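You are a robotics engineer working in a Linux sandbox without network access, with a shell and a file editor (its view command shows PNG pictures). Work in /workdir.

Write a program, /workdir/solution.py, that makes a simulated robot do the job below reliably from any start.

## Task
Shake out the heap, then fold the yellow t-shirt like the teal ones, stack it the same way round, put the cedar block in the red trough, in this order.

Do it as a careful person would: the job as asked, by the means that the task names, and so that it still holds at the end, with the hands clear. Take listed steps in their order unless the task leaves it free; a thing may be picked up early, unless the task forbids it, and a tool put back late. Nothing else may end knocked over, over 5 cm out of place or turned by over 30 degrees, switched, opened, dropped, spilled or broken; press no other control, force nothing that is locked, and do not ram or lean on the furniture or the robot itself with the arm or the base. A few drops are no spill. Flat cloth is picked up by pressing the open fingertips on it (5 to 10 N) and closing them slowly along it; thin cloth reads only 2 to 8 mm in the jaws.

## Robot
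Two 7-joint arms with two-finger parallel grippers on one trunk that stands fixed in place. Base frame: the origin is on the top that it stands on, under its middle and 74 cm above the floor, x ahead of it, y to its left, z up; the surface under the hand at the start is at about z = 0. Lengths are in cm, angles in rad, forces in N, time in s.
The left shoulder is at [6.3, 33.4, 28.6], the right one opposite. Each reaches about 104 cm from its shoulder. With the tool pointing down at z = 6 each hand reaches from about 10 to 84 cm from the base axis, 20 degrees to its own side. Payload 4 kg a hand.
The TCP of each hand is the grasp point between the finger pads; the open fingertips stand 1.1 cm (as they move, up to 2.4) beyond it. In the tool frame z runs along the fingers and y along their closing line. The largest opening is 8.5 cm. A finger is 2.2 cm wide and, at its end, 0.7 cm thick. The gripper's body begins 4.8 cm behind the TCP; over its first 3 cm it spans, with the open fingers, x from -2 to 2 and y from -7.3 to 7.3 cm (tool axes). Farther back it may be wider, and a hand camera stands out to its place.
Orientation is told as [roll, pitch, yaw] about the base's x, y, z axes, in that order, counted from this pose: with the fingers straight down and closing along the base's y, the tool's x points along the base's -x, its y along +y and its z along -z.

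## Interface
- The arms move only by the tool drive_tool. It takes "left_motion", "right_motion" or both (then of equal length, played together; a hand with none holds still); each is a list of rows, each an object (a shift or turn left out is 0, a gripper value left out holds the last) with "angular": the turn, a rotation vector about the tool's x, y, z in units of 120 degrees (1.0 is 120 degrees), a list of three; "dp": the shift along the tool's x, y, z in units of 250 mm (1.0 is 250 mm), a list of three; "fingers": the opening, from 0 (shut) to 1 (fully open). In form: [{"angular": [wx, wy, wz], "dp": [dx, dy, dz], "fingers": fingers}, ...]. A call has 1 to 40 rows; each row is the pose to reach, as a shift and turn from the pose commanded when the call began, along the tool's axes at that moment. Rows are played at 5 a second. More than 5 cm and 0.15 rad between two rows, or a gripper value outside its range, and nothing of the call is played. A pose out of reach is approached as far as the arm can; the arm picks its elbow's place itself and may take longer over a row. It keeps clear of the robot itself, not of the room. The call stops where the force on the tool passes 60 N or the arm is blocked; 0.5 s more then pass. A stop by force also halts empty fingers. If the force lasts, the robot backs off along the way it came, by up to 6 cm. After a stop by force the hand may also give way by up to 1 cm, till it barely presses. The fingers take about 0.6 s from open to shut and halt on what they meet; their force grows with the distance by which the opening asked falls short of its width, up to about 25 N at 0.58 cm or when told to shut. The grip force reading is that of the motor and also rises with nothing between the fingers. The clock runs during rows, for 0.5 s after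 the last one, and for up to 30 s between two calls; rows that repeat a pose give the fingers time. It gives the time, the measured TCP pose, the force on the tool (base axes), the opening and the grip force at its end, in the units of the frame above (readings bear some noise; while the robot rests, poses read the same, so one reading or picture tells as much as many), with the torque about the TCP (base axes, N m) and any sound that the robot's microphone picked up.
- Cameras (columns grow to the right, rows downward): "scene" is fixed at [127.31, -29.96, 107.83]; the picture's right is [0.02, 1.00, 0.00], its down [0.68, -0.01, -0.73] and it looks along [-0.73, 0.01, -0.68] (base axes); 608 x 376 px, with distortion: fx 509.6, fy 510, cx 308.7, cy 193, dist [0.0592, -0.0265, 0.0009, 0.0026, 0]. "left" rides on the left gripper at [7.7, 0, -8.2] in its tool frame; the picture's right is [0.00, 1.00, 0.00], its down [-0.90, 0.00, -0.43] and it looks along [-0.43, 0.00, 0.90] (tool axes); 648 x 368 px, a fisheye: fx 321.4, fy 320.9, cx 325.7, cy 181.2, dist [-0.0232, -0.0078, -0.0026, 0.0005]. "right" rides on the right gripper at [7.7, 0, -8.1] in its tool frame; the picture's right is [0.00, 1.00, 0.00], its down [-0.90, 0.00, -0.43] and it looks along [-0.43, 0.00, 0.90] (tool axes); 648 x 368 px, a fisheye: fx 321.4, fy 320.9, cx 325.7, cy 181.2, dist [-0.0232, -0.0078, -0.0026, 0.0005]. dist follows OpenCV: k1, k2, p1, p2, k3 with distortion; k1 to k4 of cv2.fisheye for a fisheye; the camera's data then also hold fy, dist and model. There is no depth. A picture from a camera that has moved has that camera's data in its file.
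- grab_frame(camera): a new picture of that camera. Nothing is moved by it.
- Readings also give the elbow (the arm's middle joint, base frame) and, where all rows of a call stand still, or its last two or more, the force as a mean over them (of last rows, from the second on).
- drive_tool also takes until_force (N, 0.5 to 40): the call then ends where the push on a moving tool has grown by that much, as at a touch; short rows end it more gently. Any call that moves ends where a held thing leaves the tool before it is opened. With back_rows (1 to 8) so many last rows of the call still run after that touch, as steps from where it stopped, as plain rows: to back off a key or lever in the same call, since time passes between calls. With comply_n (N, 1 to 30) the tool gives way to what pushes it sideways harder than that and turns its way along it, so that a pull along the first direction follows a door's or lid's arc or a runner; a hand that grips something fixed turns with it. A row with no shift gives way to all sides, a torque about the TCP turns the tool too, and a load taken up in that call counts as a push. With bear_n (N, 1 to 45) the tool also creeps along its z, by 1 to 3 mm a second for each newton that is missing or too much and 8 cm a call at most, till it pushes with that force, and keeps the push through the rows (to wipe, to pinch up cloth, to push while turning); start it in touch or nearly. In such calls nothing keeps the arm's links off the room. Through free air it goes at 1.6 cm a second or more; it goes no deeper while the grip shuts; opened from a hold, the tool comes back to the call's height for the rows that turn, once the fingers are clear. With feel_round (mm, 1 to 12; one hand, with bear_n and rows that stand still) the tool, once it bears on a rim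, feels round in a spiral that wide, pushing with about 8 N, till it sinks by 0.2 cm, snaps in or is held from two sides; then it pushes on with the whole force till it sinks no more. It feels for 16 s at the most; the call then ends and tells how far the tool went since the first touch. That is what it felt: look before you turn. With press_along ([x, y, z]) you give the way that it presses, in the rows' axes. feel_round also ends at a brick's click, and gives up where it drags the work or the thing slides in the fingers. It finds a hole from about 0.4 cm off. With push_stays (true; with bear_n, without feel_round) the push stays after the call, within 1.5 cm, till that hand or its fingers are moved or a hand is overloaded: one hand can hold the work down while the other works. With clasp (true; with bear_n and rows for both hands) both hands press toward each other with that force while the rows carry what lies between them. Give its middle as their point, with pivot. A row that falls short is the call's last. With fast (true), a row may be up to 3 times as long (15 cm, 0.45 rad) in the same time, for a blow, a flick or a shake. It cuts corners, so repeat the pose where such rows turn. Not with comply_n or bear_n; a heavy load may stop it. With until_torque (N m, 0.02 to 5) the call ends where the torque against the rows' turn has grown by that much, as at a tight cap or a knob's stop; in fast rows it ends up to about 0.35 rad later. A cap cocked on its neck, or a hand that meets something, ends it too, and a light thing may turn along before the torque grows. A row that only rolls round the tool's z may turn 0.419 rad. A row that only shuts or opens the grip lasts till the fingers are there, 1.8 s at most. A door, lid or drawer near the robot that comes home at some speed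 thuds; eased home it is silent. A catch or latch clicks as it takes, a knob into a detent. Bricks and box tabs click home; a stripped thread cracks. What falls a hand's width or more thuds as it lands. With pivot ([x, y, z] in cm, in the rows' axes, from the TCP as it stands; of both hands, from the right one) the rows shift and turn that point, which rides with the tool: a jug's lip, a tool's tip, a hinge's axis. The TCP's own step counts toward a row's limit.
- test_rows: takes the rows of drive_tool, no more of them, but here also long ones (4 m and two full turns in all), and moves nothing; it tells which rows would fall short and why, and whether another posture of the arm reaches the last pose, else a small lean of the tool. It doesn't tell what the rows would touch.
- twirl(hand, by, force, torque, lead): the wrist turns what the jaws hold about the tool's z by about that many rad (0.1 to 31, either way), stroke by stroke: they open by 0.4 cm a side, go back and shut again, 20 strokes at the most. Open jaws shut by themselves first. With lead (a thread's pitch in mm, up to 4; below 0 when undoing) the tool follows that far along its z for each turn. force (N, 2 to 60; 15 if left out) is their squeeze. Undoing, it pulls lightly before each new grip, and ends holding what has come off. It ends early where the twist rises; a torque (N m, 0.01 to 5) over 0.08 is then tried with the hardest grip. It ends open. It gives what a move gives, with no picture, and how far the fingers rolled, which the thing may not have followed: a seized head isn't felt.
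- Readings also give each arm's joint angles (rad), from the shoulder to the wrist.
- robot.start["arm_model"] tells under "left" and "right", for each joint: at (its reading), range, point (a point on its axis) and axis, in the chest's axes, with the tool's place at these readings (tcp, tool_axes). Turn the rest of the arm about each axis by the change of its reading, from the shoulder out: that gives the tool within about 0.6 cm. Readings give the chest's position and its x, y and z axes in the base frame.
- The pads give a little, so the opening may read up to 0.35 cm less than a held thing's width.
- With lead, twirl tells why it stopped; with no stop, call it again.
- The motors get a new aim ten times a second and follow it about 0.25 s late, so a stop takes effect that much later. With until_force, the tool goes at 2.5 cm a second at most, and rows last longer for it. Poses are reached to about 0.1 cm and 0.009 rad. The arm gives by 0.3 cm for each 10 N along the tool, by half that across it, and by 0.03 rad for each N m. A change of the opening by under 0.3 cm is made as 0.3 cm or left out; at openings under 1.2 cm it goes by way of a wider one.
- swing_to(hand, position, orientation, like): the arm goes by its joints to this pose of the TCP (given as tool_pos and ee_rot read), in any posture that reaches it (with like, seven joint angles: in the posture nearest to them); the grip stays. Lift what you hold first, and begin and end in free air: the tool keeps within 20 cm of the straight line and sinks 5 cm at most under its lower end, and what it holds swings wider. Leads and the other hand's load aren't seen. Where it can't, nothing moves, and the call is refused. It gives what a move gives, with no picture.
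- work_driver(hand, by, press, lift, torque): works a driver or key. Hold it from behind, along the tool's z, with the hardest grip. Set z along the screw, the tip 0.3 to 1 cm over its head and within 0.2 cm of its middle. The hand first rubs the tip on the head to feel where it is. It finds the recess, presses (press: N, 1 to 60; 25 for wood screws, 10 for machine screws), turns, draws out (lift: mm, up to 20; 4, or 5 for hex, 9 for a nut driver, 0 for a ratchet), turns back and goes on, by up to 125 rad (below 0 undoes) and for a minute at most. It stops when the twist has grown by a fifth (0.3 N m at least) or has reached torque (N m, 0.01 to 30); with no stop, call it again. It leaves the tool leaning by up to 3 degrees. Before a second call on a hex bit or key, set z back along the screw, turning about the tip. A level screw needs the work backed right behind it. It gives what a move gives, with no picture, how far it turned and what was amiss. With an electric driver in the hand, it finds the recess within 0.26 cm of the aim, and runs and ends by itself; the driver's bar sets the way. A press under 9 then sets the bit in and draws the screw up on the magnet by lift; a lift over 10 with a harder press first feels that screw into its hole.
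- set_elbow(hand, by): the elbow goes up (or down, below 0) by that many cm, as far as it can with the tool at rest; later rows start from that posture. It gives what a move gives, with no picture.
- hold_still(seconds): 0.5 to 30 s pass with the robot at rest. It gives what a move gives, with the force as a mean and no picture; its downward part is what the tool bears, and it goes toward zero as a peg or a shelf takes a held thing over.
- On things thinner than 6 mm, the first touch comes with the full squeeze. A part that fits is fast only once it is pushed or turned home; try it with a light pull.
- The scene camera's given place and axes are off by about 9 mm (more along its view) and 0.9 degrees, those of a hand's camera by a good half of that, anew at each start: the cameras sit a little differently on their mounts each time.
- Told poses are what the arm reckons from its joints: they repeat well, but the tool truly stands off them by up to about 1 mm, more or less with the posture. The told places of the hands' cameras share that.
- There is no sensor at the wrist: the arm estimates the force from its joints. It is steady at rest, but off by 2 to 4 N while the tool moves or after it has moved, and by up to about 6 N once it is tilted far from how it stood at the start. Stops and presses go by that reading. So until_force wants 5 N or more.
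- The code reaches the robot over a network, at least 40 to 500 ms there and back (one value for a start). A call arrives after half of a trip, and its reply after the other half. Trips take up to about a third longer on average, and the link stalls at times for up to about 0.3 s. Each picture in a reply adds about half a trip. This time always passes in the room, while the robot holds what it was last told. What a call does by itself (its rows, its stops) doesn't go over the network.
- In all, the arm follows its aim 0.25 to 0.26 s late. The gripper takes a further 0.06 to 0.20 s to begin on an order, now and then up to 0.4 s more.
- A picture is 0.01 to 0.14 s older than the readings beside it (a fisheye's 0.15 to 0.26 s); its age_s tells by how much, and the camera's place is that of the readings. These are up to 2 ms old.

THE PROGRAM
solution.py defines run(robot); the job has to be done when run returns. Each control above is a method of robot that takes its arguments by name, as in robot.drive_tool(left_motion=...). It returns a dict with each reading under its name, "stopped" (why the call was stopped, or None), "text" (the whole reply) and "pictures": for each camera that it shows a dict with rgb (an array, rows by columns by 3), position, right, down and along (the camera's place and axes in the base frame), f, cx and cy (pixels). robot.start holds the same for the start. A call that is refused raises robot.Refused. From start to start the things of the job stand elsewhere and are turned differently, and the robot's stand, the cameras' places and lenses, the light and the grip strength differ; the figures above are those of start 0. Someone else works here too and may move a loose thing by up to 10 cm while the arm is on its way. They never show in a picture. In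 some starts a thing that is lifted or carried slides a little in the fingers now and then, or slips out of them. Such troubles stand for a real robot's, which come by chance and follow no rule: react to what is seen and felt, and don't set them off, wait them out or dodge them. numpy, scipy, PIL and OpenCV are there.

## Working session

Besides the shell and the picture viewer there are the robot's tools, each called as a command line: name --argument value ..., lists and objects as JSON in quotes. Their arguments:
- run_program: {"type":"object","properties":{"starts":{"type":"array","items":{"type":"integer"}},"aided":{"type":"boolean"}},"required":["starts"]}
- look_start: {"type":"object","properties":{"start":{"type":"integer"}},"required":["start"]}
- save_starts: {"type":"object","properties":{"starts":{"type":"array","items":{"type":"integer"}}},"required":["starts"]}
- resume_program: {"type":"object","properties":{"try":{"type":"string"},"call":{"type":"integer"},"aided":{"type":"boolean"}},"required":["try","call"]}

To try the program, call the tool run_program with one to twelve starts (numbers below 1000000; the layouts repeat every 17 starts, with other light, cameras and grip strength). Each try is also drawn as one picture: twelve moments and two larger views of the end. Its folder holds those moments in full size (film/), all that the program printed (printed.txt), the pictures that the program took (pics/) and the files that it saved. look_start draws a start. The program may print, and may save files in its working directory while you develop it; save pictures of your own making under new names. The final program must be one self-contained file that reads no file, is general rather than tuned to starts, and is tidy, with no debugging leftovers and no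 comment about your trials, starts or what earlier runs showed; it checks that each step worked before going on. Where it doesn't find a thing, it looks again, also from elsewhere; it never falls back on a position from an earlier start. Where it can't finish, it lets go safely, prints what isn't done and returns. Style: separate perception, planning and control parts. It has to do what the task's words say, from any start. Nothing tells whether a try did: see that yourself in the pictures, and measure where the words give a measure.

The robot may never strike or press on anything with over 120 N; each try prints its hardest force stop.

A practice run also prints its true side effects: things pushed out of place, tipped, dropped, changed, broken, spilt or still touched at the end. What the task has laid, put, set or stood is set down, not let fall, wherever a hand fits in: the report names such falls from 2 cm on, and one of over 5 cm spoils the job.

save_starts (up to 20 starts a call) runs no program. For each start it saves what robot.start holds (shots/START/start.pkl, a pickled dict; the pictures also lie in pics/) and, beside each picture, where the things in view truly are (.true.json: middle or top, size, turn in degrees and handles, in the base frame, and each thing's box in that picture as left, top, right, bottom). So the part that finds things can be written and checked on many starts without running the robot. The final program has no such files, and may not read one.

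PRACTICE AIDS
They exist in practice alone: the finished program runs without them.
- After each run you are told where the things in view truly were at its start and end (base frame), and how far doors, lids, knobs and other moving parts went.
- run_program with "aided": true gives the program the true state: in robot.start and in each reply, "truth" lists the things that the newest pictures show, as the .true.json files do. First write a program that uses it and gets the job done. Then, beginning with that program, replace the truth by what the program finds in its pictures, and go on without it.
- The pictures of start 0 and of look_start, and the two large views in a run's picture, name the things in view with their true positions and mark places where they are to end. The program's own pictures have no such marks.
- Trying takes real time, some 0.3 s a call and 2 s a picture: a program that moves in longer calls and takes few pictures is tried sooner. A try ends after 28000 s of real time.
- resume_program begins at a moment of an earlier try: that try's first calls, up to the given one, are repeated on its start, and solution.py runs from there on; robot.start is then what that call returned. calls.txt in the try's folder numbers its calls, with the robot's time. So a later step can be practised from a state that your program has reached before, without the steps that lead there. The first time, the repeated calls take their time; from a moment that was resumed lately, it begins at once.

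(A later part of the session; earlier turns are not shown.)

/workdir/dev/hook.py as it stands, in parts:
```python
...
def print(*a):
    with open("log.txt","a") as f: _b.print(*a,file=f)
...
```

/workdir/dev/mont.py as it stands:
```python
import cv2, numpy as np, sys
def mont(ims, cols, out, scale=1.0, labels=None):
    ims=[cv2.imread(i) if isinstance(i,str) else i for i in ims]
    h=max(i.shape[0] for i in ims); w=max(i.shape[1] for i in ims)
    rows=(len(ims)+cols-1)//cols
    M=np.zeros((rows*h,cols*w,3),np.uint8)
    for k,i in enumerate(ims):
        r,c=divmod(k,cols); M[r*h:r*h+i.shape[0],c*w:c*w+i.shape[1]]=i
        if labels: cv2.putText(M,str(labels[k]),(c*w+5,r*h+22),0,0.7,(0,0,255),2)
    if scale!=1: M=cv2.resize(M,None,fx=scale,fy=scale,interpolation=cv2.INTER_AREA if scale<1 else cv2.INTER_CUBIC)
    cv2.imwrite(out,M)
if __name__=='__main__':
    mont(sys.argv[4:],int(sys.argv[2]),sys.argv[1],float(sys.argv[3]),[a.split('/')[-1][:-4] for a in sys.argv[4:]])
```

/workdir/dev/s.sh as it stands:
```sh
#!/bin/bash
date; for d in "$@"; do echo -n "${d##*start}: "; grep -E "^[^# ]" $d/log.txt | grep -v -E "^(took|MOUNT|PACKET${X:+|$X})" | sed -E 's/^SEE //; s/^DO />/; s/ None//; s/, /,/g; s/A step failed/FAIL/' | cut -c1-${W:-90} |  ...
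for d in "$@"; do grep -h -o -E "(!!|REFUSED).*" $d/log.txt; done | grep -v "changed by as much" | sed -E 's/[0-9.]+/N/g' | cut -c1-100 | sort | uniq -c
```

run_program --starts '[1,2,3,6,7,8,10,11,13,14,15,16]' --aided true

```text
start 1: the program ran to its end; ended at 1016 s after 353 calls; force stops 0; side effects: none; picture: runs/019_start1/film.png
truly, at the start (base frame, cm): yellow t-shirt middle [11.1, -18.0, 3.5], its own corners (two of the hem, then the upper outer ends) [[15.8, -10.2, 1.5], [9.0, -15.2, 0.2], [1.0, -17.8, 0.1], [20.2, -21.5, 0.4]], the middle of its top edge [7.9, -26.9, 0.4], 22% lying open; cedar block middle [55.5, -59.1, 1.2], turned 116.0 degrees; red trough top [44.3, -35.5, 0.4], turned -42.0 degrees; folded teal t-shirt middle [33.6, -48.0, 3.4], turned -41.0 degrees; folded teal t-shirt middle [33.6, -47.1, 1.4], turned -43.0 degrees; drawer tray middle [36.2, -44.5, 0.9], turned -42.0 degrees; orange napkin middle [69.7, -45.9, 1.8], its own corners [[69.0, -43.9, 0.1], [78.8, -40.4, 0.1], [62.8, -51.3, 4.0], [59.1, -54.5, 0.1]], 22% lying open
truly, at the end (base frame, cm): yellow t-shirt middle [32.9, -48.5, 5.8], its own corners (two of the hem, then the upper outer ends) [[35.3, -42.5, 5.5], [38.7, -48.1, 5.4], [32.3, -46.9, 5.0], [29.4, -46.2, 6.4]], the middle of its top edge [39.7, -41.4, 4.6], 28% lying open; cedar block middle [44.3, -35.6, 1.6], turned 138.0 degrees; red trough top [44.3, -35.5, 0.4], turned -42.0 degrees; folded teal t-shirt middle [33.6, -48.0, 3.4], turned -41.0 degrees; drawer tray middle [36.2, -44.5, 0.9], turned -42.0 degrees; folded teal t-shirt middle [33.6, -47.1, 1.4], turned -43.0 degrees; orange napkin middle [69.7, -45.9, 1.8], its own corners [[69.0, -43.9, 0.1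], [78.8, -40.4, 0.1], [62.8, -51.3, 4.0], [59.1, -54.5, 0.1]], 22% lying open

start 2: the program ran to its end; ended at 1460 s after 505 calls; force stops 0; side effects: none; picture: runs/019_start2/film.png
truly, at the start (base frame, cm): yellow t-shirt middle [9.9, -18.3, 3.0], its own corners (two of the hem, then the upper outer ends) [[12.6, -13.1, 0.2], [17.9, -17.0, 0.2], [15.9, -23.7, 0.2], [6.3, -18.2, 0.1]], the middle of its top edge [13.7, -21.8, 3.8], 21% lying open; cedar block middle [48.9, -64.8, 1.2], turned 130.0 degrees; red trough top [46.2, -36.3, 0.4], turned -49.0 degrees; folded teal t-shirt middle [34.1, -47.4, 3.4], turned -48.0 degrees; folded teal t-shirt middle [34.2, -46.7, 1.4], turned -50.0 degrees; drawer tray middle [37.1, -44.3, 0.9], turned -49.0 degrees; orange napkin middle [69.7, -45.9, 1.8], its own corners [[69.0, -43.9, 0.1], [78.8, -40.4, 0.1], [62.8, -51.3, 4.0], [59.1, -54.5, 0.1]], 22% lying open
truly, at the end (base frame, cm): yellow t-shirt middle [33.0, -48.1, 5.7], its own corners (two of the hem, then the upper outer ends) [[33.2, -39.0, 5.3], [41.8, -46.6, 5.5], [32.2, -46.3, 4.9], [34.2, -49.3, 5.4]], the middle of its top edge [41.2, -41.3, 4.6], 29% lying open; cedar block middle [46.1, -36.4, 1.6], turned 131.0 degrees; red trough top [46.2, -36.3, 0.4], turned -49.0 degrees; folded teal t-shirt middle [34.1, -47.4, 3.4], turned -48.0 degrees; drawer tray middle [37.1, -44.3, 0.9], turned -49.0 degrees; folded teal t-shirt middle [34.2, -46.7, 1.4], turned -50.0 degrees; orange napkin middle [69.7, -45.9, 1.8], its own corners [[69.0, -43.9, 0.1], [78.8, -40.4, 0.1], [62.8, -51.3, 4.0], [59.1, -54.5, 0.1]], 22% lying open

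start 3: the program ran to its end; ended at 509 s after 176 calls; force stops 0; side effects: none; picture: runs/019_start3/film.png
truly, at the start (base frame, cm): yellow t-shirt middle [9.9, -18.3, 3.0], its own corners (two of the hem, then the upper outer ends) [[12.6, -13.1, 0.2], [17.9, -17.0, 0.2], [15.9, -23.7, 0.2], [6.3, -18.2, 0.1]], the middle of its top edge [13.7, -21.8, 3.8], 21% lying open; cedar block middle [54.1, -59.8, 1.2], turned 126.0 degrees; red trough top [43.7, -36.4, 0.4], turned -43.0 degrees; folded teal t-shirt middle [32.8, -48.7, 3.4], turned -42.0 degrees; folded teal t-shirt middle [32.9, -47.9, 1.4], turned -44.0 degrees; drawer tray middle [35.5, -45.3, 0.9], turned -43.0 degrees; creased napkin middle [81.8, 16.8, 14.0], its own corners [[101.6, 16.4, 14.0], [83.7, 35.4, 14.0], [64.0, 17.6, 14.2], [81.8, -1.3, 14.0]], 100% lying open; ironing board middle [74.3, 24.7, -30.1], turned 135.0 degrees; orange napkin middle [69.7, -45.9, 1.8], its own corners [[69.0, -43.9, 0.1], [78.8, -40.4, 0.1], [62.8, -51.3, 4.0], [59.1, -54.5, 0.1]], 22% lying open
truly, at the end (base frame, cm): yellow t-shirt middle [31.8, -48.7, 5.8], its own corners (two of the hem, then the upper outer ends) [[34.3, -40.0, 5.3], [40.2, -47.3, 5.5], [33.8, -53.7, 5.5], [23.3, -44.8, 5.6]], the middle of its top edge [38.3, -41.8, 4.9], 28% lying open; cedar block middle [43.7, -36.5, 1.6], turned 137.0 degrees; red trough top [43.7, -36.4, 0.4], turned -43.0 degrees; folded teal t-shirt middle [32.8, -48.7, 3.4], turned -42.0 degrees; drawer tray middle [35.5, -45.3, 0.9], turned -43.0 degrees; folded teal t-shirt middle [32.9, -47.9, 1.4], turned -44.0 degrees; orange napkin middle [69.7, -45.9, 1.8], its own corners [[69.0, -43.9, 0.1], [78.8, -40.4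, 0.1], [62.8, -51.3, 4.0], [59.1, -54.5, 0.1]], 22% lying open

start 6: the program ran to its end; ended at 675 s after 242 calls; force stops 0; side effects: none; picture: runs/019_start6/film.png
truly, at the start (base frame, cm): yellow t-shirt middle [11.1, -18.0, 3.5], its own corners (two of the hem, then the upper outer ends) [[15.8, -10.2, 1.5], [9.0, -15.2, 0.2], [1.0, -17.8, 0.1], [20.2, -21.5, 0.4]], the middle of its top edge [7.9, -26.9, 0.4], 22% lying open; cedar block middle [52.7, -61.9, 1.2], turned 128.0 degrees; red trough top [45.0, -35.8, 0.4], turned -41.0 degrees; folded teal t-shirt middle [34.5, -48.4, 3.4], turned -40.0 degrees; folded teal t-shirt middle [34.4, -47.5, 1.4], turned -42.0 degrees; drawer tray middle [37.1, -44.9, 0.9], turned -41.0 degrees; orange napkin middle [69.7, -45.9, 1.8], its own corners [[69.0, -43.9, 0.1], [78.8, -40.4, 0.1], [62.8, -51.3, 4.0], [59.1, -54.5, 0.1]], 22% lying open
truly, at the end (base frame, cm): yellow t-shirt middle [33.7, -49.1, 5.9], its own corners (two of the hem, then the upper outer ends) [[35.6, -45.1, 5.2], [39.8, -48.7, 5.3], [36.3, -50.3, 5.9], [35.4, -47.5, 5.8]], the middle of its top edge [40.3, -40.8, 4.6], 29% lying open; cedar block middle [45.0, -35.9, 1.6], turned 139.0 degrees; red trough top [45.0, -35.8, 0.4], turned -41.0 degrees; folded teal t-shirt middle [34.5, -48.4, 3.4], turned -40.0 degrees; drawer tray middle [37.1, -44.9, 0.9], turned -41.0 degrees; folded teal t-shirt middle [34.4, -47.5, 1.4], turned -42.0 degrees; orange napkin middle [69.7, -45.9, 1.8], its own corners [[69.0, -43.9, 0.1], [78.8, -40.4, 0.1], [62.8, -51.3, 4.0], [59.1, -54.5, 0.1]], 22% lying open

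start 7: the program ran to its end; ended at 1261 s after 418 calls; force stops 0; side effects: none; picture: runs/019_start7/film.png
truly, at the start (base frame, cm): yellow t-shirt middle [11.1, -18.0, 3.5], its own corners (two of the hem, then the upper outer ends) [[15.8, -10.2, 1.5], [9.0, -15.2, 0.2], [1.0, -17.8, 0.1], [20.2, -21.5, 0.4]], the middle of its top edge [7.9, -26.9, 0.4], 22% lying open; cedar block middle [56.2, -59.7, 1.2], turned 103.0 degrees; red trough top [45.3, -37.7, 0.4], turned -47.0 degrees; folded teal t-shirt middle [33.5, -49.0, 3.4], turned -46.0 degrees; folded teal t-shirt middle [33.5, -48.3, 1.4], turned -49.0 degrees; drawer tray middle [36.4, -45.8, 0.9], turned -47.0 degrees
truly, at the end (base frame, cm): yellow t-shirt middle [32.6, -49.3, 5.9], its own corners (two of the hem, then the upper outer ends) [[29.9, -42.7, 6.1], [37.6, -47.9, 5.5], [32.0, -49.2, 5.2], [35.1, -47.0, 5.0]], the middle of its top edge [39.7, -42.6, 5.1], 27% lying open; cedar block middle [45.5, -37.7, 1.6], turned 131.0 degrees; red trough top [45.3, -37.7, 0.4], turned -47.0 degrees; folded teal t-shirt middle [33.5, -49.0, 3.4], turned -46.0 degrees; drawer tray middle [36.4, -45.8, 0.9], turned -47.0 degrees; folded teal t-shirt middle [33.5, -48.3, 1.4], turned -49.0 degrees; orange napkin middle [69.7, -45.9, 1.8], its own corners [[69.0, -43.9, 0.1], [78.8, -40.4, 0.1], [62.8, -51.3, 4.0], [59.1, -54.5, 0.1]], 22% lying open

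start 8: the program ran to its end; ended at 1598 s after 582 calls; force stops 0; side effects: none; picture: runs/019_start8/film.png
truly, at the start (base frame, cm): yellow t-shirt middle [11.1, -18.0, 3.5], its own corners (two of the hem, then the upper outer ends) [[15.8, -10.2, 1.5], [9.0, -15.2, 0.2], [1.0, -17.8, 0.1], [20.2, -21.5, 0.4]], the middle of its top edge [7.9, -26.9, 0.4], 22% lying open; cedar block middle [48.7, -59.4, 1.2], turned 110.0 degrees; red trough top [45.5, -36.9, 0.4], turned -42.0 degrees; folded teal t-shirt middle [34.8, -49.3, 3.4], turned -41.0 degrees; folded teal t-shirt middle [34.7, -48.5, 1.4], turned -43.0 degrees; drawer tray middle [37.4, -45.9, 0.9], turned -42.0 degrees; orange napkin middle [69.7, -45.9, 1.8], its own corners [[69.0, -43.9, 0.1], [78.8, -40.4, 0.1], [62.8, -51.3, 4.0], [59.1, -54.5, 0.1]], 22% lying open
truly, at the end (base frame, cm): yellow t-shirt middle [33.9, -50.1, 5.8], its own corners (two of the hem, then the upper outer ends) [[37.2, -41.8, 5.1], [42.5, -48.5, 5.3], [32.3, -50.7, 6.2], [33.8, -49.9, 5.7]], the middle of its top edge [41.2, -43.4, 4.6], 28% lying open; cedar block middle [45.4, -37.2, 1.6], turned -132.0 degrees; red trough top [45.5, -36.9, 0.4], turned -42.0 degrees; folded teal t-shirt middle [34.8, -49.3, 3.4], turned -41.0 degrees; drawer tray middle [37.4, -45.9, 0.9], turned -42.0 degrees; folded teal t-shirt middle [34.7, -48.5, 1.4], turned -43.0 degrees; orange napkin middle [69.7, -45.9, 1.8], its own corners [[69.0, -43.9, 0.1], [78.8, -40.4, 0.1], [62.8, -51.3, 4.0], [59.1, -54.5, 0.1]], 22% lying open

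start 10: the program ran to its end; ended at 893 s after 323 calls; force stops 0; side effects: none; picture: runs/019_start10/film.png
truly, at the start (base frame, cm): yellow t-shirt middle [11.1, -18.0, 3.5], its own corners (two of the hem, then the upper outer ends) [[15.8, -10.2, 1.5], [9.0, -15.2, 0.2], [1.0, -17.8, 0.1], [20.2, -21.5, 0.4]], the middle of its top edge [7.9, -26.9, 0.4], 22% lying open; cedar block middle [53.1, -55.7, 1.2], turned 109.0 degrees; red trough top [44.4, -38.7, 0.4], turned -49.0 degrees; folded teal t-shirt middle [32.3, -49.8, 3.4], turned -47.0 degrees; folded teal t-shirt middle [32.4, -49.1, 1.4], turned -50.0 degrees; drawer tray middle [35.3, -46.7, 0.9], turned -49.0 degrees; orange napkin middle [69.7, -45.9, 1.8], its own corners [[69.0, -43.9, 0.1], [78.8, -40.4, 0.1], [62.8, -51.3, 4.0], [59.1, -54.5, 0.1]], 22% lying open
truly, at the end (base frame, cm): yellow t-shirt middle [31.2, -50.2, 5.7], its own corners (two of the hem, then the upper outer ends) [[35.2, -40.3, 6.0], [39.2, -48.1, 5.7], [30.5, -52.2, 6.1], [22.4, -49.8, 5.6]], the middle of its top edge [37.6, -43.6, 5.1], 27% lying open; cedar block middle [44.1, -38.8, 1.6], turned 131.0 degrees; red trough top [44.4, -38.7, 0.4], turned -49.0 degrees; folded teal t-shirt middle [32.3, -49.8, 3.4], turned -47.0 degrees; drawer tray middle [35.3, -46.7, 0.9], turned -49.0 degrees; folded teal t-shirt middle [32.4, -49.1, 1.4], turned -50.0 degrees; orange napkin middle [69.7, -45.9, 1.8], its own corners [[69.0, -43.9, 0.1], [78.8, -40.4, 0.1], [62.8, -51.3, 4.0], [59.1, -54.5, 0.1]], 22% lying open

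start 11: the program ran to its end; ended at 995 s after 361 calls; force stops 0; side effects: none; picture: runs/019_start11/film.png
truly, at the start (base frame, cm): yellow t-shirt middle [11.1, -18.0, 3.5], its own corners (two of the hem, then the upper outer ends) [[15.8, -10.2, 1.5], [9.0, -15.2, 0.2], [1.0, -17.8, 0.1], [20.2, -21.5, 0.4]], the middle of its top edge [7.9, -26.9, 0.4], 22% lying open; cedar block middle [55.2, -58.7, 1.2], turned 122.0 degrees; red trough top [46.6, -37.5, 0.4], turned -45.0 degrees; folded teal t-shirt middle [35.2, -49.3, 3.4], turned -44.0 degrees; folded teal t-shirt middle [35.2, -48.5, 1.4], turned -47.0 degrees; drawer tray middle [37.9, -46.0, 0.9], turned -45.0 degrees; orange napkin middle [69.7, -45.9, 1.8], its own corners [[69.0, -43.9, 0.1], [78.8, -40.4, 0.1], [62.8, -51.3, 4.0], [59.1, -54.5, 0.1]], 22% lying open
truly, at the end (base frame, cm): yellow t-shirt middle [34.2, -49.6, 5.9], its own corners (two of the hem, then the upper outer ends) [[36.2, -43.8, 5.1], [41.0, -47.9, 5.4], [36.9, -51.1, 5.3], [31.8, -48.2, 5.2]], the middle of its top edge [42.0, -42.5, 4.6], 27% lying open; cedar block middle [46.6, -37.4, 1.6], turned 135.0 degrees; red trough top [46.6, -37.5, 0.4], turned -45.0 degrees; folded teal t-shirt middle [35.2, -49.3, 3.4], turned -44.0 degrees; drawer tray middle [37.9, -46.0, 0.9], turned -45.0 degrees; folded teal t-shirt middle [35.2, -48.5, 1.4], turned -47.0 degrees; orange napkin middle [69.7, -45.9, 1.8], its own corners [[69.0, -43.9, 0.1], [78.8, -40.4, 0.1], [62.8, -51.3, 4.0], [59.1, -54.5, 0.1]], 22% lying open

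start 13: the program ran to its end; ended at 517 s after 177 calls; force stops 0; side effects: none; picture: runs/019_start13/film.png
truly, at the start (base frame, cm): yellow t-shirt middle [11.1, -18.0, 3.5], its own corners (two of the hem, then the upper outer ends) [[15.8, -10.2, 1.5], [9.0, -15.2, 0.2], [1.0, -17.8, 0.1], [20.2, -21.5, 0.4]], the middle of its top edge [7.9, -26.9, 0.4], 22% lying open; cedar block middle [56.6, -59.7, 1.2], turned 158.0 degrees; red trough top [45.8, -37.5, 0.4], turned -46.0 degrees; folded teal t-shirt middle [34.4, -49.2, 3.4], turned -44.0 degrees; folded teal t-shirt middle [34.4, -48.4, 1.4], turned -47.0 degrees; drawer tray middle [37.2, -46.0, 0.9], turned -46.0 degrees; orange napkin middle [69.7, -45.9, 1.8], its own corners [[69.0, -43.9, 0.1], [78.8, -40.4, 0.1], [62.8, -51.3, 4.0], [59.1, -54.5, 0.1]], 22% lying open
truly, at the end (base frame, cm): yellow t-shirt middle [33.9, -50.1, 5.9], its own corners (two of the hem, then the upper outer ends) [[37.6, -42.6, 4.9], [41.1, -48.7, 5.4], [34.4, -51.3, 5.7], [31.0, -50.1, 5.0]], the middle of its top edge [41.0, -42.7, 4.6], 29% lying open; cedar block middle [45.6, -37.6, 1.6], turned -46.0 degrees; red trough top [45.8, -37.5, 0.4], turned -46.0 degrees; folded teal t-shirt middle [34.4, -49.2, 3.4], turned -44.0 degrees; drawer tray middle [37.2, -46.0, 0.9], turned -46.0 degrees; folded teal t-shirt middle [34.4, -48.4, 1.4], turned -47.0 degrees; orange napkin middle [69.7, -45.9, 1.8], its own corners [[69.0, -43.9, 0.1], [78.8, -40.4, 0.1], [62.8, -51.3, 4.0], [59.1, -54.5, 0.1]], 22% lying open

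start 14: the program ran to its end; ended at 1506 s after 500 calls; force stops 0; side effects: none; picture: runs/019_start14/film.png
truly, at the start (base frame, cm): yellow t-shirt middle [11.1, -18.0, 3.5], its own corners (two of the hem, then the upper outer ends) [[15.8, -10.2, 1.5], [9.0, -15.2, 0.2], [1.0, -17.8, 0.1], [20.2, -21.5, 0.4]], the middle of its top edge [7.9, -26.9, 0.4], 22% lying open; cedar block middle [48.8, -63.1, 1.2], turned 107.0 degrees; red trough top [43.0, -32.6, 0.4], turned -32.0 degrees; folded teal t-shirt middle [34.6, -46.7, 3.4], turned -31.0 degrees; folded teal t-shirt middle [34.2, -45.7, 1.4], turned -34.0 degrees; drawer tray middle [36.6, -42.9, 0.9], turned -32.0 degrees
truly, at the end (base frame, cm): yellow t-shirt middle [34.1, -47.0, 5.8], its own corners (two of the hem, then the upper outer ends) [[34.1, -39.6, 5.5], [40.4, -44.2, 5.3], [39.8, -50.3, 6.3], [34.1, -46.0, 4.9]], the middle of its top edge [39.3, -39.3, 5.0], 29% lying open; cedar block middle [43.0, -32.8, 1.6], turned 148.0 degrees; red trough top [43.0, -32.6, 0.4], turned -32.0 degrees; folded teal t-shirt middle [34.6, -46.7, 3.4], turned -31.0 degrees; folded teal t-shirt middle [34.2, -45.7, 1.4], turned -34.0 degrees; drawer tray middle [36.6, -42.9, 0.9], turned -32.0 degrees; orange napkin middle [69.7, -45.9, 1.8], its own corners [[69.0, -43.9, 0.1], [78.8, -40.4, 0.1], [62.8, -51.3, 4.0], [59.1, -54.5, 0.1]], 22% lying open

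start 15: the program ran to its end; ended at 453 s after 153 calls; force stops 0; side effects: none; picture: runs/019_start15/film.png
truly, at the start (base frame, cm): yellow t-shirt middle [11.1, -18.0, 3.5], its own corners (two of the hem, then the upper outer ends) [[15.8, -10.2, 1.5], [9.0, -15.2, 0.2], [1.0, -17.8, 0.1], [20.2, -21.5, 0.4]], the middle of its top edge [7.9, -26.9, 0.4], 22% lying open; cedar block middle [48.5, -63.0, 1.2], turned 169.0 degrees; red trough top [44.3, -37.3, 0.4], turned -48.0 degrees; folded teal t-shirt middle [32.3, -48.4, 3.4], turned -47.0 degrees; folded teal t-shirt middle [32.3, -47.7, 1.4], turned -50.0 degrees; drawer tray middle [35.2, -45.3, 0.9], turned -48.0 degrees; orange napkin middle [69.7, -45.9, 1.8], its own corners [[69.0, -43.9, 0.1], [78.8, -40.4, 0.1], [62.8, -51.3, 4.0], [59.1, -54.5, 0.1]], 22% lying open
truly, at the end (base frame, cm): yellow t-shirt middle [30.2, -49.0, 6.1], its own corners (two of the hem, then the upper outer ends) [[33.2, -41.4, 4.6], [28.9, -44.4, 5.1], [32.6, -53.4, 5.4], [26.2, -47.4, 6.3]], the middle of its top edge [38.3, -42.5, 4.7], 29% lying open; cedar block middle [44.0, -37.5, 1.6], turned -49.0 degrees; red trough top [44.3, -37.3, 0.4], turned -48.0 degrees; folded teal t-shirt middle [32.3, -48.4, 3.4], turned -47.0 degrees; drawer tray middle [35.2, -45.3, 0.9], turned -48.0 degrees; folded teal t-shirt middle [32.3, -47.7, 1.4], turned -50.0 degrees; orange napkin middle [69.7, -45.9, 1.8], its own corners [[69.0, -43.9, 0.1], [78.8, -40.4, 0.1], [62.8, -51.3, 4.0], [59.1, -54.5, 0.1]], 22% lying open

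start 16: the program ran to its end; ended at 2593 s after 882 calls; force stops 0; side effects: none; picture: runs/019_start16/film.png
truly, at the start (base frame, cm): yellow t-shirt middle [9.9, -18.3, 3.0], its own corners (two of the hem, then the upper outer ends) [[12.6, -13.1, 0.2], [17.9, -17.0, 0.2], [15.9, -23.7, 0.2], [6.3, -18.2, 0.1]], the middle of its top edge [13.7, -21.8, 3.8], 21% lying open; cedar block middle [55.8, -59.3, 1.2], turned 170.0 degrees; red trough top [42.7, -38.4, 0.4], turned -44.0 degrees; folded teal t-shirt middle [31.5, -50.5, 3.4], turned -43.0 degrees; creased napkin middle [81.8, 16.8, 14.0], its own corners [[101.6, 16.4, 14.0], [83.7, 35.4, 14.0], [64.0, 17.6, 14.2], [81.8, -1.3, 14.0]], 100% lying open; folded teal t-shirt middle [31.6, -49.7, 1.4], turned -45.0 degrees; drawer tray middle [34.3, -47.1, 0.9], turned -44.0 degrees; ironing board middle [74.3, 24.7, -30.1], turned 135.0 degrees
truly, at the end (base frame, cm): yellow t-shirt middle [30.7, -51.1, 5.9], its own corners (two of the hem, then the upper outer ends) [[33.2, -45.1, 5.4], [37.4, -49.8, 5.4], [28.7, -50.4, 5.1], [29.0, -48.5, 5.4]], the middle of its top edge [36.9, -44.0, 5.3], 28% lying open; cedar block middle [42.4, -38.6, 1.6], turned -44.0 degrees; red trough top [42.7, -38.4, 0.4], turned -44.0 degrees; folded teal t-shirt middle [31.5, -50.5, 3.4], turned -43.0 degrees; drawer tray middle [34.3, -47.1, 0.9], turned -44.0 degrees; folded teal t-shirt middle [31.6, -49.7, 1.4], turned -45.0 degrees; orange napkin middle [69.7, -45.9, 1.8], its own corners [[69.0, -43.9, 0.1], [78.8, -40.4, 0.1], [62.8, -51.3, 4.0], [59.1, -54.5, 0.1]], 22% lying open
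```

```bash
cd /workdir; X="SEE|BODY" dev/s.sh runs/019*
```

```text
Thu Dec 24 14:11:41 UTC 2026
1: >hang >hang >ends >shoulders >fold SIDE True [8.5,9.3,9.2] >fold SIDE True [9.0,9.2,9.8] >fold NEAT 0.5 [19.8,19.4] out 0.5 rag 1.0 pr [-0.2,-1.5] z 4.6 FAIL: the fold is not neat >hang >hang >hang >ends >hem >one side >shoulders >hang >hang >hang >ends >shoulders >other side >shoulders >fold SIDE True [7.8,8.8,8.8] >fold SIDE True [8.3,8.6,8.3] >fold NEAT -0.4 [18.0,20.2] out 0.7 rag 0.9 pr [-0.2,0.5] z 3.8 >carry [0.83,0.61] NEAT -0.3 [18.2,18.5] out 0.7 rag 1.1 pr [-0.0,0.8] z 9.2 PLACE -0.8 [-0.3,0.0] 1.6 >pat NEAT -0.5 [18.2,19.3] out 0.6 rag 1.1 pr [-0.1,0.5] z 8.4 PLACE -0.9 [-0.4,0.2] 2.7 >block >fetch  t1016 w3672
10: >hang >hang >hang >ends >hang >hang >hang >ends >hang >hang >shoulders >hang >hang >hang >ends >one side >shoulders >one side >shoulders >fold SIDE True [8.3,8.4,8.1] >fold SIDE True [9.0,9.2,9.1] >fold NEAT -0.3 [17.9,18.6] out 0.2 rag 0.7 pr [0.2,0.1] z 4.9 >carry [0.8,0.84] NEAT 0.5 [17.4,17.8] out 0.7 rag 0.7 pr [0.2,-0.1] z 9.7 PLACE -0.4 [-0.4,-0.2] 0.9 >pat NEAT -0.0 [17.6,18.4] out 0.6 rag 0.7 pr [0.2,-0.2] z 8.4 PLACE -0.8 [-0.5,-0.1] 0.6 >block >fetch FAIL: the block has been moved >fetch  t893 w3353
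11: >hang >hang >hang >ends >hang >hang >hang >ends >hem >shoulders >one side >shoulders >fold SIDE True [8.7,9.1,9.2] >fold SIDE True [8.7,8.7,8.2] >fold NEAT 1.7 [18.6,18.8] out 0.3 rag 1.1 pr [-0.3,-3.2] z 5.8 FAIL: the fold is not neat >hang >hang >hang >ends >hem >other side >shoulders >fold SIDE True [8.1,8.7,8.3] >fold SIDE True [8.3,8.8,8.7] >fold NEAT -0.3 [17.9,21.4] out 0.4 rag 1.0 pr [-0.5,0.2] z 3.2 >carry [0.8,0.8] NEAT -0.0 [17.5,19.1] out 1.1 rag 1.1 pr [-0.3,0.3] z 9.0 PLACE -0.7 [-0.4,0.6] -0.3 >pat NEAT -0.4 [17.6,19.4] out 0.7 rag 1.1 pr [-0.2,0.3] z 8.4 PLACE -0.9 [-0.6,0.6] -0.2 >block >fetch  t995 w3652
13: >hang >hang >hang >ends >shoulders >other side >shoulders >fold SIDE True [8.3,9.3,9.5] >fold SIDE True [8.9,9.1,8.7] >fold NEAT -0.4 [18.6,19.8] out 0.5 rag 1.1 pr [-1.0,-0.2] z 4.4 >carry [0.64,0.45] NEAT -0.0 [18.8,18.3] out 0.7 rag 1.0 pr [-0.4,-0.2] z 9.2 PLACE -0.5 [0.1,0.2] 1.5 >pat NEAT -0.4 [18.9,18.8] out 0.6 rag 1.1 pr [-0.4,-0.6] z 8.7 PLACE -0.7 [0.1,0.2] 1.9 >block >fetch  t517 w1647
14: >hang >hang >one side >one side >other side >shoulders >fold SIDE True [8.2,9.0,8.7] >fold SIDE True [8.9,8.3,7.9] >fold NEAT 0.5 [17.5,17.8] out 0.7 rag 1.4 pr [-0.2,2.0] z 5.2 FAIL: the fold is not neat >hang >hang >hang >ends >hang >hang >hang >ends >shoulders >hem >fold SIDE True [7.8,8.5,8.4] >fold SIDE True [8.3,9.3,9.0] >fold FAIL: the pinch caught no cloth >hang >hang >ends >other side FAIL: the cloth is not in the fingers >hang >hang >hang >hang >ends >shoulders >hem >shoulders >fold SIDE True [8.6,9.1,9.2] >fold SIDE True [8.5,8.7,8.6] >fold NEAT -0.6 [18.4,20.3] out 0.5 rag 1.0 pr [0.1,0.3] z 3.8 >carry [0.62,0.55] NEAT -0.3 [18.6,18.6] out 0.5 rag 0.6 pr [0.5,0.9] z 8.9 PLACE -0.9 [-0.6,0.2] 0.1 >pat NEAT -0.5 [18.7,19.2] out 0.4 rag 0.8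 pr [0.6,0.8] z 8.4 PLACE -0.5 [-0.7,0.2] 0.8 >block >fetch  t1506 w4840
15: >hang >hang >ends >shoulders >hem >fold SIDE True [8.5,8.8,9.1] >fold SIDE True [8.6,8.6,8.2] >fold NEAT -0.7 [18.2,20.4] out 0.4 rag 0.8 pr [-0.3,-0.2] z 4.4 >carry [0.68,0.44] NEAT -0.1 [18.5,19.0] out 1.0 rag 1.0 pr [0.1,-0.1] z 9.7 PLACE -0.9 [-0.4,-0.3] 0.9 >pat NEAT -0.1 [18.4,19.1] out 1.0 rag 0.9 pr [0.0,0.0] z 9.0 PLACE -0.7 [-0.5,-0.4] 1.5 >block >fetch  t453 w1488
16: >hang >hang >hang >ends >sleeves >hem >shoulders >fold SIDE True [7.8,8.5,8.3] >fold SIDE True [8.0,8.7,8.5] >fold FAIL: the pinch caught no cloth >hang >hang >hang >ends >one side >other side >shoulders >fold SIDE True [8.6,8.8,8.5] >fold SIDE True [8.5,8.6,8.4] >fold NEAT inf [18.4,18.3] out 0.8 rag 1.0 pr False z 6.5 FAIL: the fold is not neat >hang >hang >ends >other side >shoulders >other side >fold SIDE True [7.9,8.9,8.8] >fold SIDE True [8.7,8.5,8.4] >fold NEAT -0.6 [18.6,19.8] out 0.5 rag 0.7 pr [-0.5,-0.1] z 3.8 >carry [0.44,0.64] NEAT 0.0 [19.0,18.4] out 0.7 rag 1.5 pr [0.2,1.2] z 9.5 PLACE 0.7 [-0.5,-0.9] 4.9 >pat NEAT 0.0 [19.1,18.6] out 0.5 rag 1.7 pr [0.2,1.2] z 8.8 PLACE 0.8 [-0.7,-0.9] 5.6 NEAT -0.1 [19.1,18.6] out 0.5 rag 1.6 pr [0.2,1.2] z 8.8 PLACE 0.7 [-0.6,-0.9] 5.4 FAIL: the shirt does not lie neatly on the pile >hang >hang >hang >ends >hang >hang >hang >ends >shoulders >other side >shoulders >fold SIDE True [8.1,8.4,8.7] >fold SIDE True [8.5,8.8,8.7] >fold NEAT 0.0 [18.2,19.9] out 0.3 rag 1.0 pr [-1.4,-0.5] z 5.2 >carry [0.64,0.8] NEAT 1.3 [18.7,17.0] out 0.7 rag 1.3 pr [-1.4,0.0] z 9.7 PLACE 1.0 [-0.3,0.3] -6.0 NEAT 1.4 [18.4,16.9] out 0.8 rag 1.3 pr [-1.3,0.2] z 9.7 PLACE 0.9 [-0.4,0.2] -5.4 FAIL: the shirt does not lie neatly on the pile >hang >hang >hang >ends >shoulders >hem >fold SIDE True [8.4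,8.8,8.6] >fold SIDE True [9.2,9.1,8.7] >fold FAIL: the pinch caught no cloth >hang >hang >hang >ends >sleeves >hem >other side >shoulders >fold SIDE True [8.7,9.1,8.7] >fold SIDE True [8.9,8.7,8.4] >fold NEAT -0.4 [18.3,20.4] out 0.4 rag 1.3 pr [-0.6,0.3] z 4.9 >carry [0.64,0.64] NEAT -0.1 [18.7,18.5] out 0.6 rag 1.2 pr [-0.3,0.9] z 9.5 PLACE -0.7 [-0.3,0.1] 1.4 >pat NEAT -0.5 [18.5,19.0] out 0.6 rag 0.9 pr [-0.2,1.0] z 8.9 PLACE -0.7 [-0.5,0.1] 2.2 >block >fetch  t2593 w7574
2: >hang >hang >hang >ends >shoulders >fold SIDE True [8.2,8.9,8.1] >fold SIDE True [7.9,8.7,8.4] >fold FAIL: the pinch caught no cloth >hang >hang >hang >ends >hang >hang >hang >ends >hem >shoulders >fold SIDE True [8.0,8.4,8.2] >fold SIDE True [8.5,8.8,8.9] >fold FAIL: the pinch caught no cloth >hang >hang >hang >ends >hem >other side >fold SIDE True [8.4,9.5,9.2] >fold SIDE True [9.0,8.7,8.5] >fold NEAT 0.4 [19.8,19.4] out 0.4 rag 1.1 pr [-0.4,-0.6] z 4.1 FAIL: the fold is not neat >hang >hang >hang >ends >shoulders >fold SIDE True [7.9,8.7,8.5] >fold SIDE True [9.0,8.9,8.6] >fold NEAT -0.3 [19.0,19.0] out 0.3 rag 1.1 pr [0.4,-0.5] z 4.8 >carry [0.64,0.8] NEAT -0.5 [18.7,18.9] out 0.6 rag 1.2 pr [0.5,-0.8] z 9.6 PLACE -0.8 [-0.3,-0.1] 1.6 >pat NEAT -0.5 [18.7,19.2] out 0.5 rag 1.2 pr [0.4,-1.0] z 9.3 PLACE -0.8 [-0.4,-0.1] 1.5 >block >fetch  t1460 w4500
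3: >hang >hang >hang >sleeves >one side >shoulders >hem >fold SIDE True [8.0,8.8,8.5] >fold SIDE True [9.0,9.7,9.2] >fold NEAT -0.7 [18.4,19.1] out 0.3 rag 0.6 pr [-0.1,-0.0] z 4.4 >carry [0.64,0.55] NEAT 0.3 [17.8,18.1] out 0.7 rag 1.1 pr [0.0,-0.1] z 9.8 PLACE -0.6 [-0.5,-0.0] -1.5 >pat NEAT -0.2 [18.0,18.6] out 0.4 rag 0.9 pr [0.1,-0.4] z 8.6 PLACE -0.7 [-0.7,0.1] -1.7 >block >fetch  t509 w1786
6: >hang >hang >ends >shoulders >fold SIDE True [8.4,9.4,9.6] >fold SIDE False [8.7,8.2,7.6] FAIL: a side fold is crooked >hang >hang >hang >ends >shoulders >hem >fold SIDE True [8.1,8.7,8.5] >fold SIDE True [8.2,8.3,8.3] >fold NEAT -0.2 [17.3,21.2] out 0.5 rag 1.2 pr [-0.2,0.3] z 3.6 >carry [0.81,0.76] NEAT -0.3 [17.6,19.2] out 0.8 rag 1.2 pr [0.2,0.7] z 9.5 PLACE -1.1 [-0.4,0.2] -1.0 >pat NEAT -0.4 [17.7,19.8] out 0.7 rag 1.0 pr [0.1,0.4] z 8.5 PLACE -1.1 [-0.5,0.3] -0.5 >block >fetch  t675 w2434
7: >hang >hang >ends >shoulders >hem >fold SIDE True [8.3,9.2,9.3] >fold SIDE True [8.4,8.7,8.5] >fold NEAT -0.5 [18.7,19.8] out 0.3 rag 0.6 pr [-0.0,-0.1] z 3.3 >carry [0.72,0.4] NEAT 0.4 [19.7,18.9] out 0.9 rag 1.5 pr [0.4,0.9] z 9.5 PLACE 0.4 [0.2,-0.7] 5.8 >pat NEAT 0.3 [19.5,19.1] out 0.8 rag 1.5 pr [0.4,0.9] z 9.1 PLACE 0.3 [0.3,-0.6] 5.4 NEAT 0.3 [19.5,19.2] out 0.8 rag 1.4 pr [0.3,0.9] z 9.1 PLACE 0.4 [0.5,-0.7] 5.5 FAIL: the shirt does not lie neatly on the pile >hang >hang >ends >shoulders >other side >shoulders >hem >fold SIDE True [7.8,8.3,8.4] >fold SIDE True [8.3,8.5,8.2] >fold FAIL: the pinch caught no cloth >hang >hang >hang >ends >one side >shoulders >fold SIDE True [7.7,8.4,8.4] >fold SIDE True [8.7,9.5,8.5] >fold NEAT -0.3 [18.5,20.0] out 0.5 rag 1.4 pr [0.2,0.8] z 3.9 >carry [0.76,0.36] NEAT 0.4 [18.5,18.0] out 0.7 rag 1.1 pr [0.2,0.8] z 9.3 PLACE -0.1 [-0.1,0.3]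 2.7 >pat NEAT -0.3 [18.3,18.7] out 0.8 rag 1.1 pr [0.2,0.7] z 8.8 PLACE -0.4 [-0.3,0.3] 2.9 >block >fetch  t1261 w4089
8: >hang >shoulders >fold SIDE True [8.2,9.0,8.3] >fold SIDE False [9.8,10.7,9.7] FAIL: a side fold is crooked >sleeves >hang >hang >hem >hang >hang >hang >ends >sleeves >hem >one side >hang >hang >hang >ends >hang >hang >hang >ends >hang >hang >hang >ends >shoulders >other side >shoulders >fold SIDE True [8.2,8.5,8.6] >fold SIDE True [8.7,9.1,9.1] >fold NEAT -0.3 [18.4,19.9] out 0.3 rag 0.8 pr [-1.1,-0.1] z 4.5 >carry [0.63,0.51] NEAT -0.3 [18.7,19.4] out 0.8 rag 1.4 pr [-0.5,0.2] z 9.6 PLACE -0.6 [-0.3,-1.0] 0.2 >pat NEAT 0.1 [18.5,19.7] out 1.2 rag 1.4 pr [-0.3,0.0] z 9.3 PLACE -0.6 [-0.4,-0.9] -1.4 NEAT 0.0 [18.5,19.8] out 1.1 rag 1.5 pr [-0.3,-0.0] z 9.3 PLACE -0.6 [-0.3,-0.9] -1.7 FAIL: the shirt does not lie neatly on the pile >hang >hang >ends >shoulders >other side >shoulders >fold SIDE True [8.6,9.1,9.2] >fold SIDE True [8.6,9.0,8.6] >fold NEAT -0.6 [18.6,19.4] out 0.5 rag 0.8 pr [-0.3,-0.1] z 4.4 >carry [0.57,0.6] NEAT -0.1 [18.6,18.4] out 0.7 rag 0.7 pr [-0.0,-0.1] z 9.0 PLACE -0.8 [-0.4,-0.1] -0.9 >pat NEAT -0.5 [18.6,18.9] out 0.6 rag 0.7 pr [-0.1,-0.3] z 8.4 PLACE -0.9 [-0.4,-0.1] -0.3 >block >fetch  t1598 w4913
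      1 !! left hand out of reach, approached as far as the arm can: row N (row N: joint N at its end (N is 
      1 !! stopped in row N (left hand): the held thing left the tool; the commanded pose is now the measure
      1 !! stopped in row N (right hand): the held thing left the tool; the commanded pose is now the measur
      2 REFUSED it found no way there; nothing moved
```

```bash
cd /workdir; L=(); for s in 1 2 3 6 7 8 10 11 13 14 15 16; do L+=($(ls runs/019_start$s/*_patted.pkl | sort -V | tail -1)); done; WIN=59,-10,13,13 Z=5.6 python3 dev/o.py 6 1.5 "${L[@]}"; cp dev/m0.png dev/m1.png
cat > dev/pairs.py <<'E'
# list strip / result pictures of every cross fold
import sys,re,glob
for d in sys.argv[2:]:
    L=open(d+'/log.txt').read().split('\n'); shot=None; n=0
    for i,l in enumerate(L):
        m=re.match(r'#\d+ SHOT (\d+)',l)
        if m: shot=int(m[1])
        if l.startswith('PACKET') and L[i+1]=='DO fold':
            rest=L[i+1:i+32]; fail=any('caught no' in x for x in rest[:16]); neat=[x for x in rest if x.startswith('NEAT')]
            f=lambda k:glob.glob(f'{d}/s{k:02d}_*.pkl')[0]
            kind='miss' if fail else 'bad' if neat and float(neat[0].split()[1])>0 else 'high' if neat and float(neat[0].split()[-1])>4.45 else 'ok'
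            if kind in sys.argv[1].split(','): print(f(shot),f(shot+(1 if fail else 2)))
E
WIN=27,23,24,17 Z=1 python3 dev/o.py 4 1.2 $(python3 dev/pairs.py miss,bad runs/019*)
```

```text
(no output)
```

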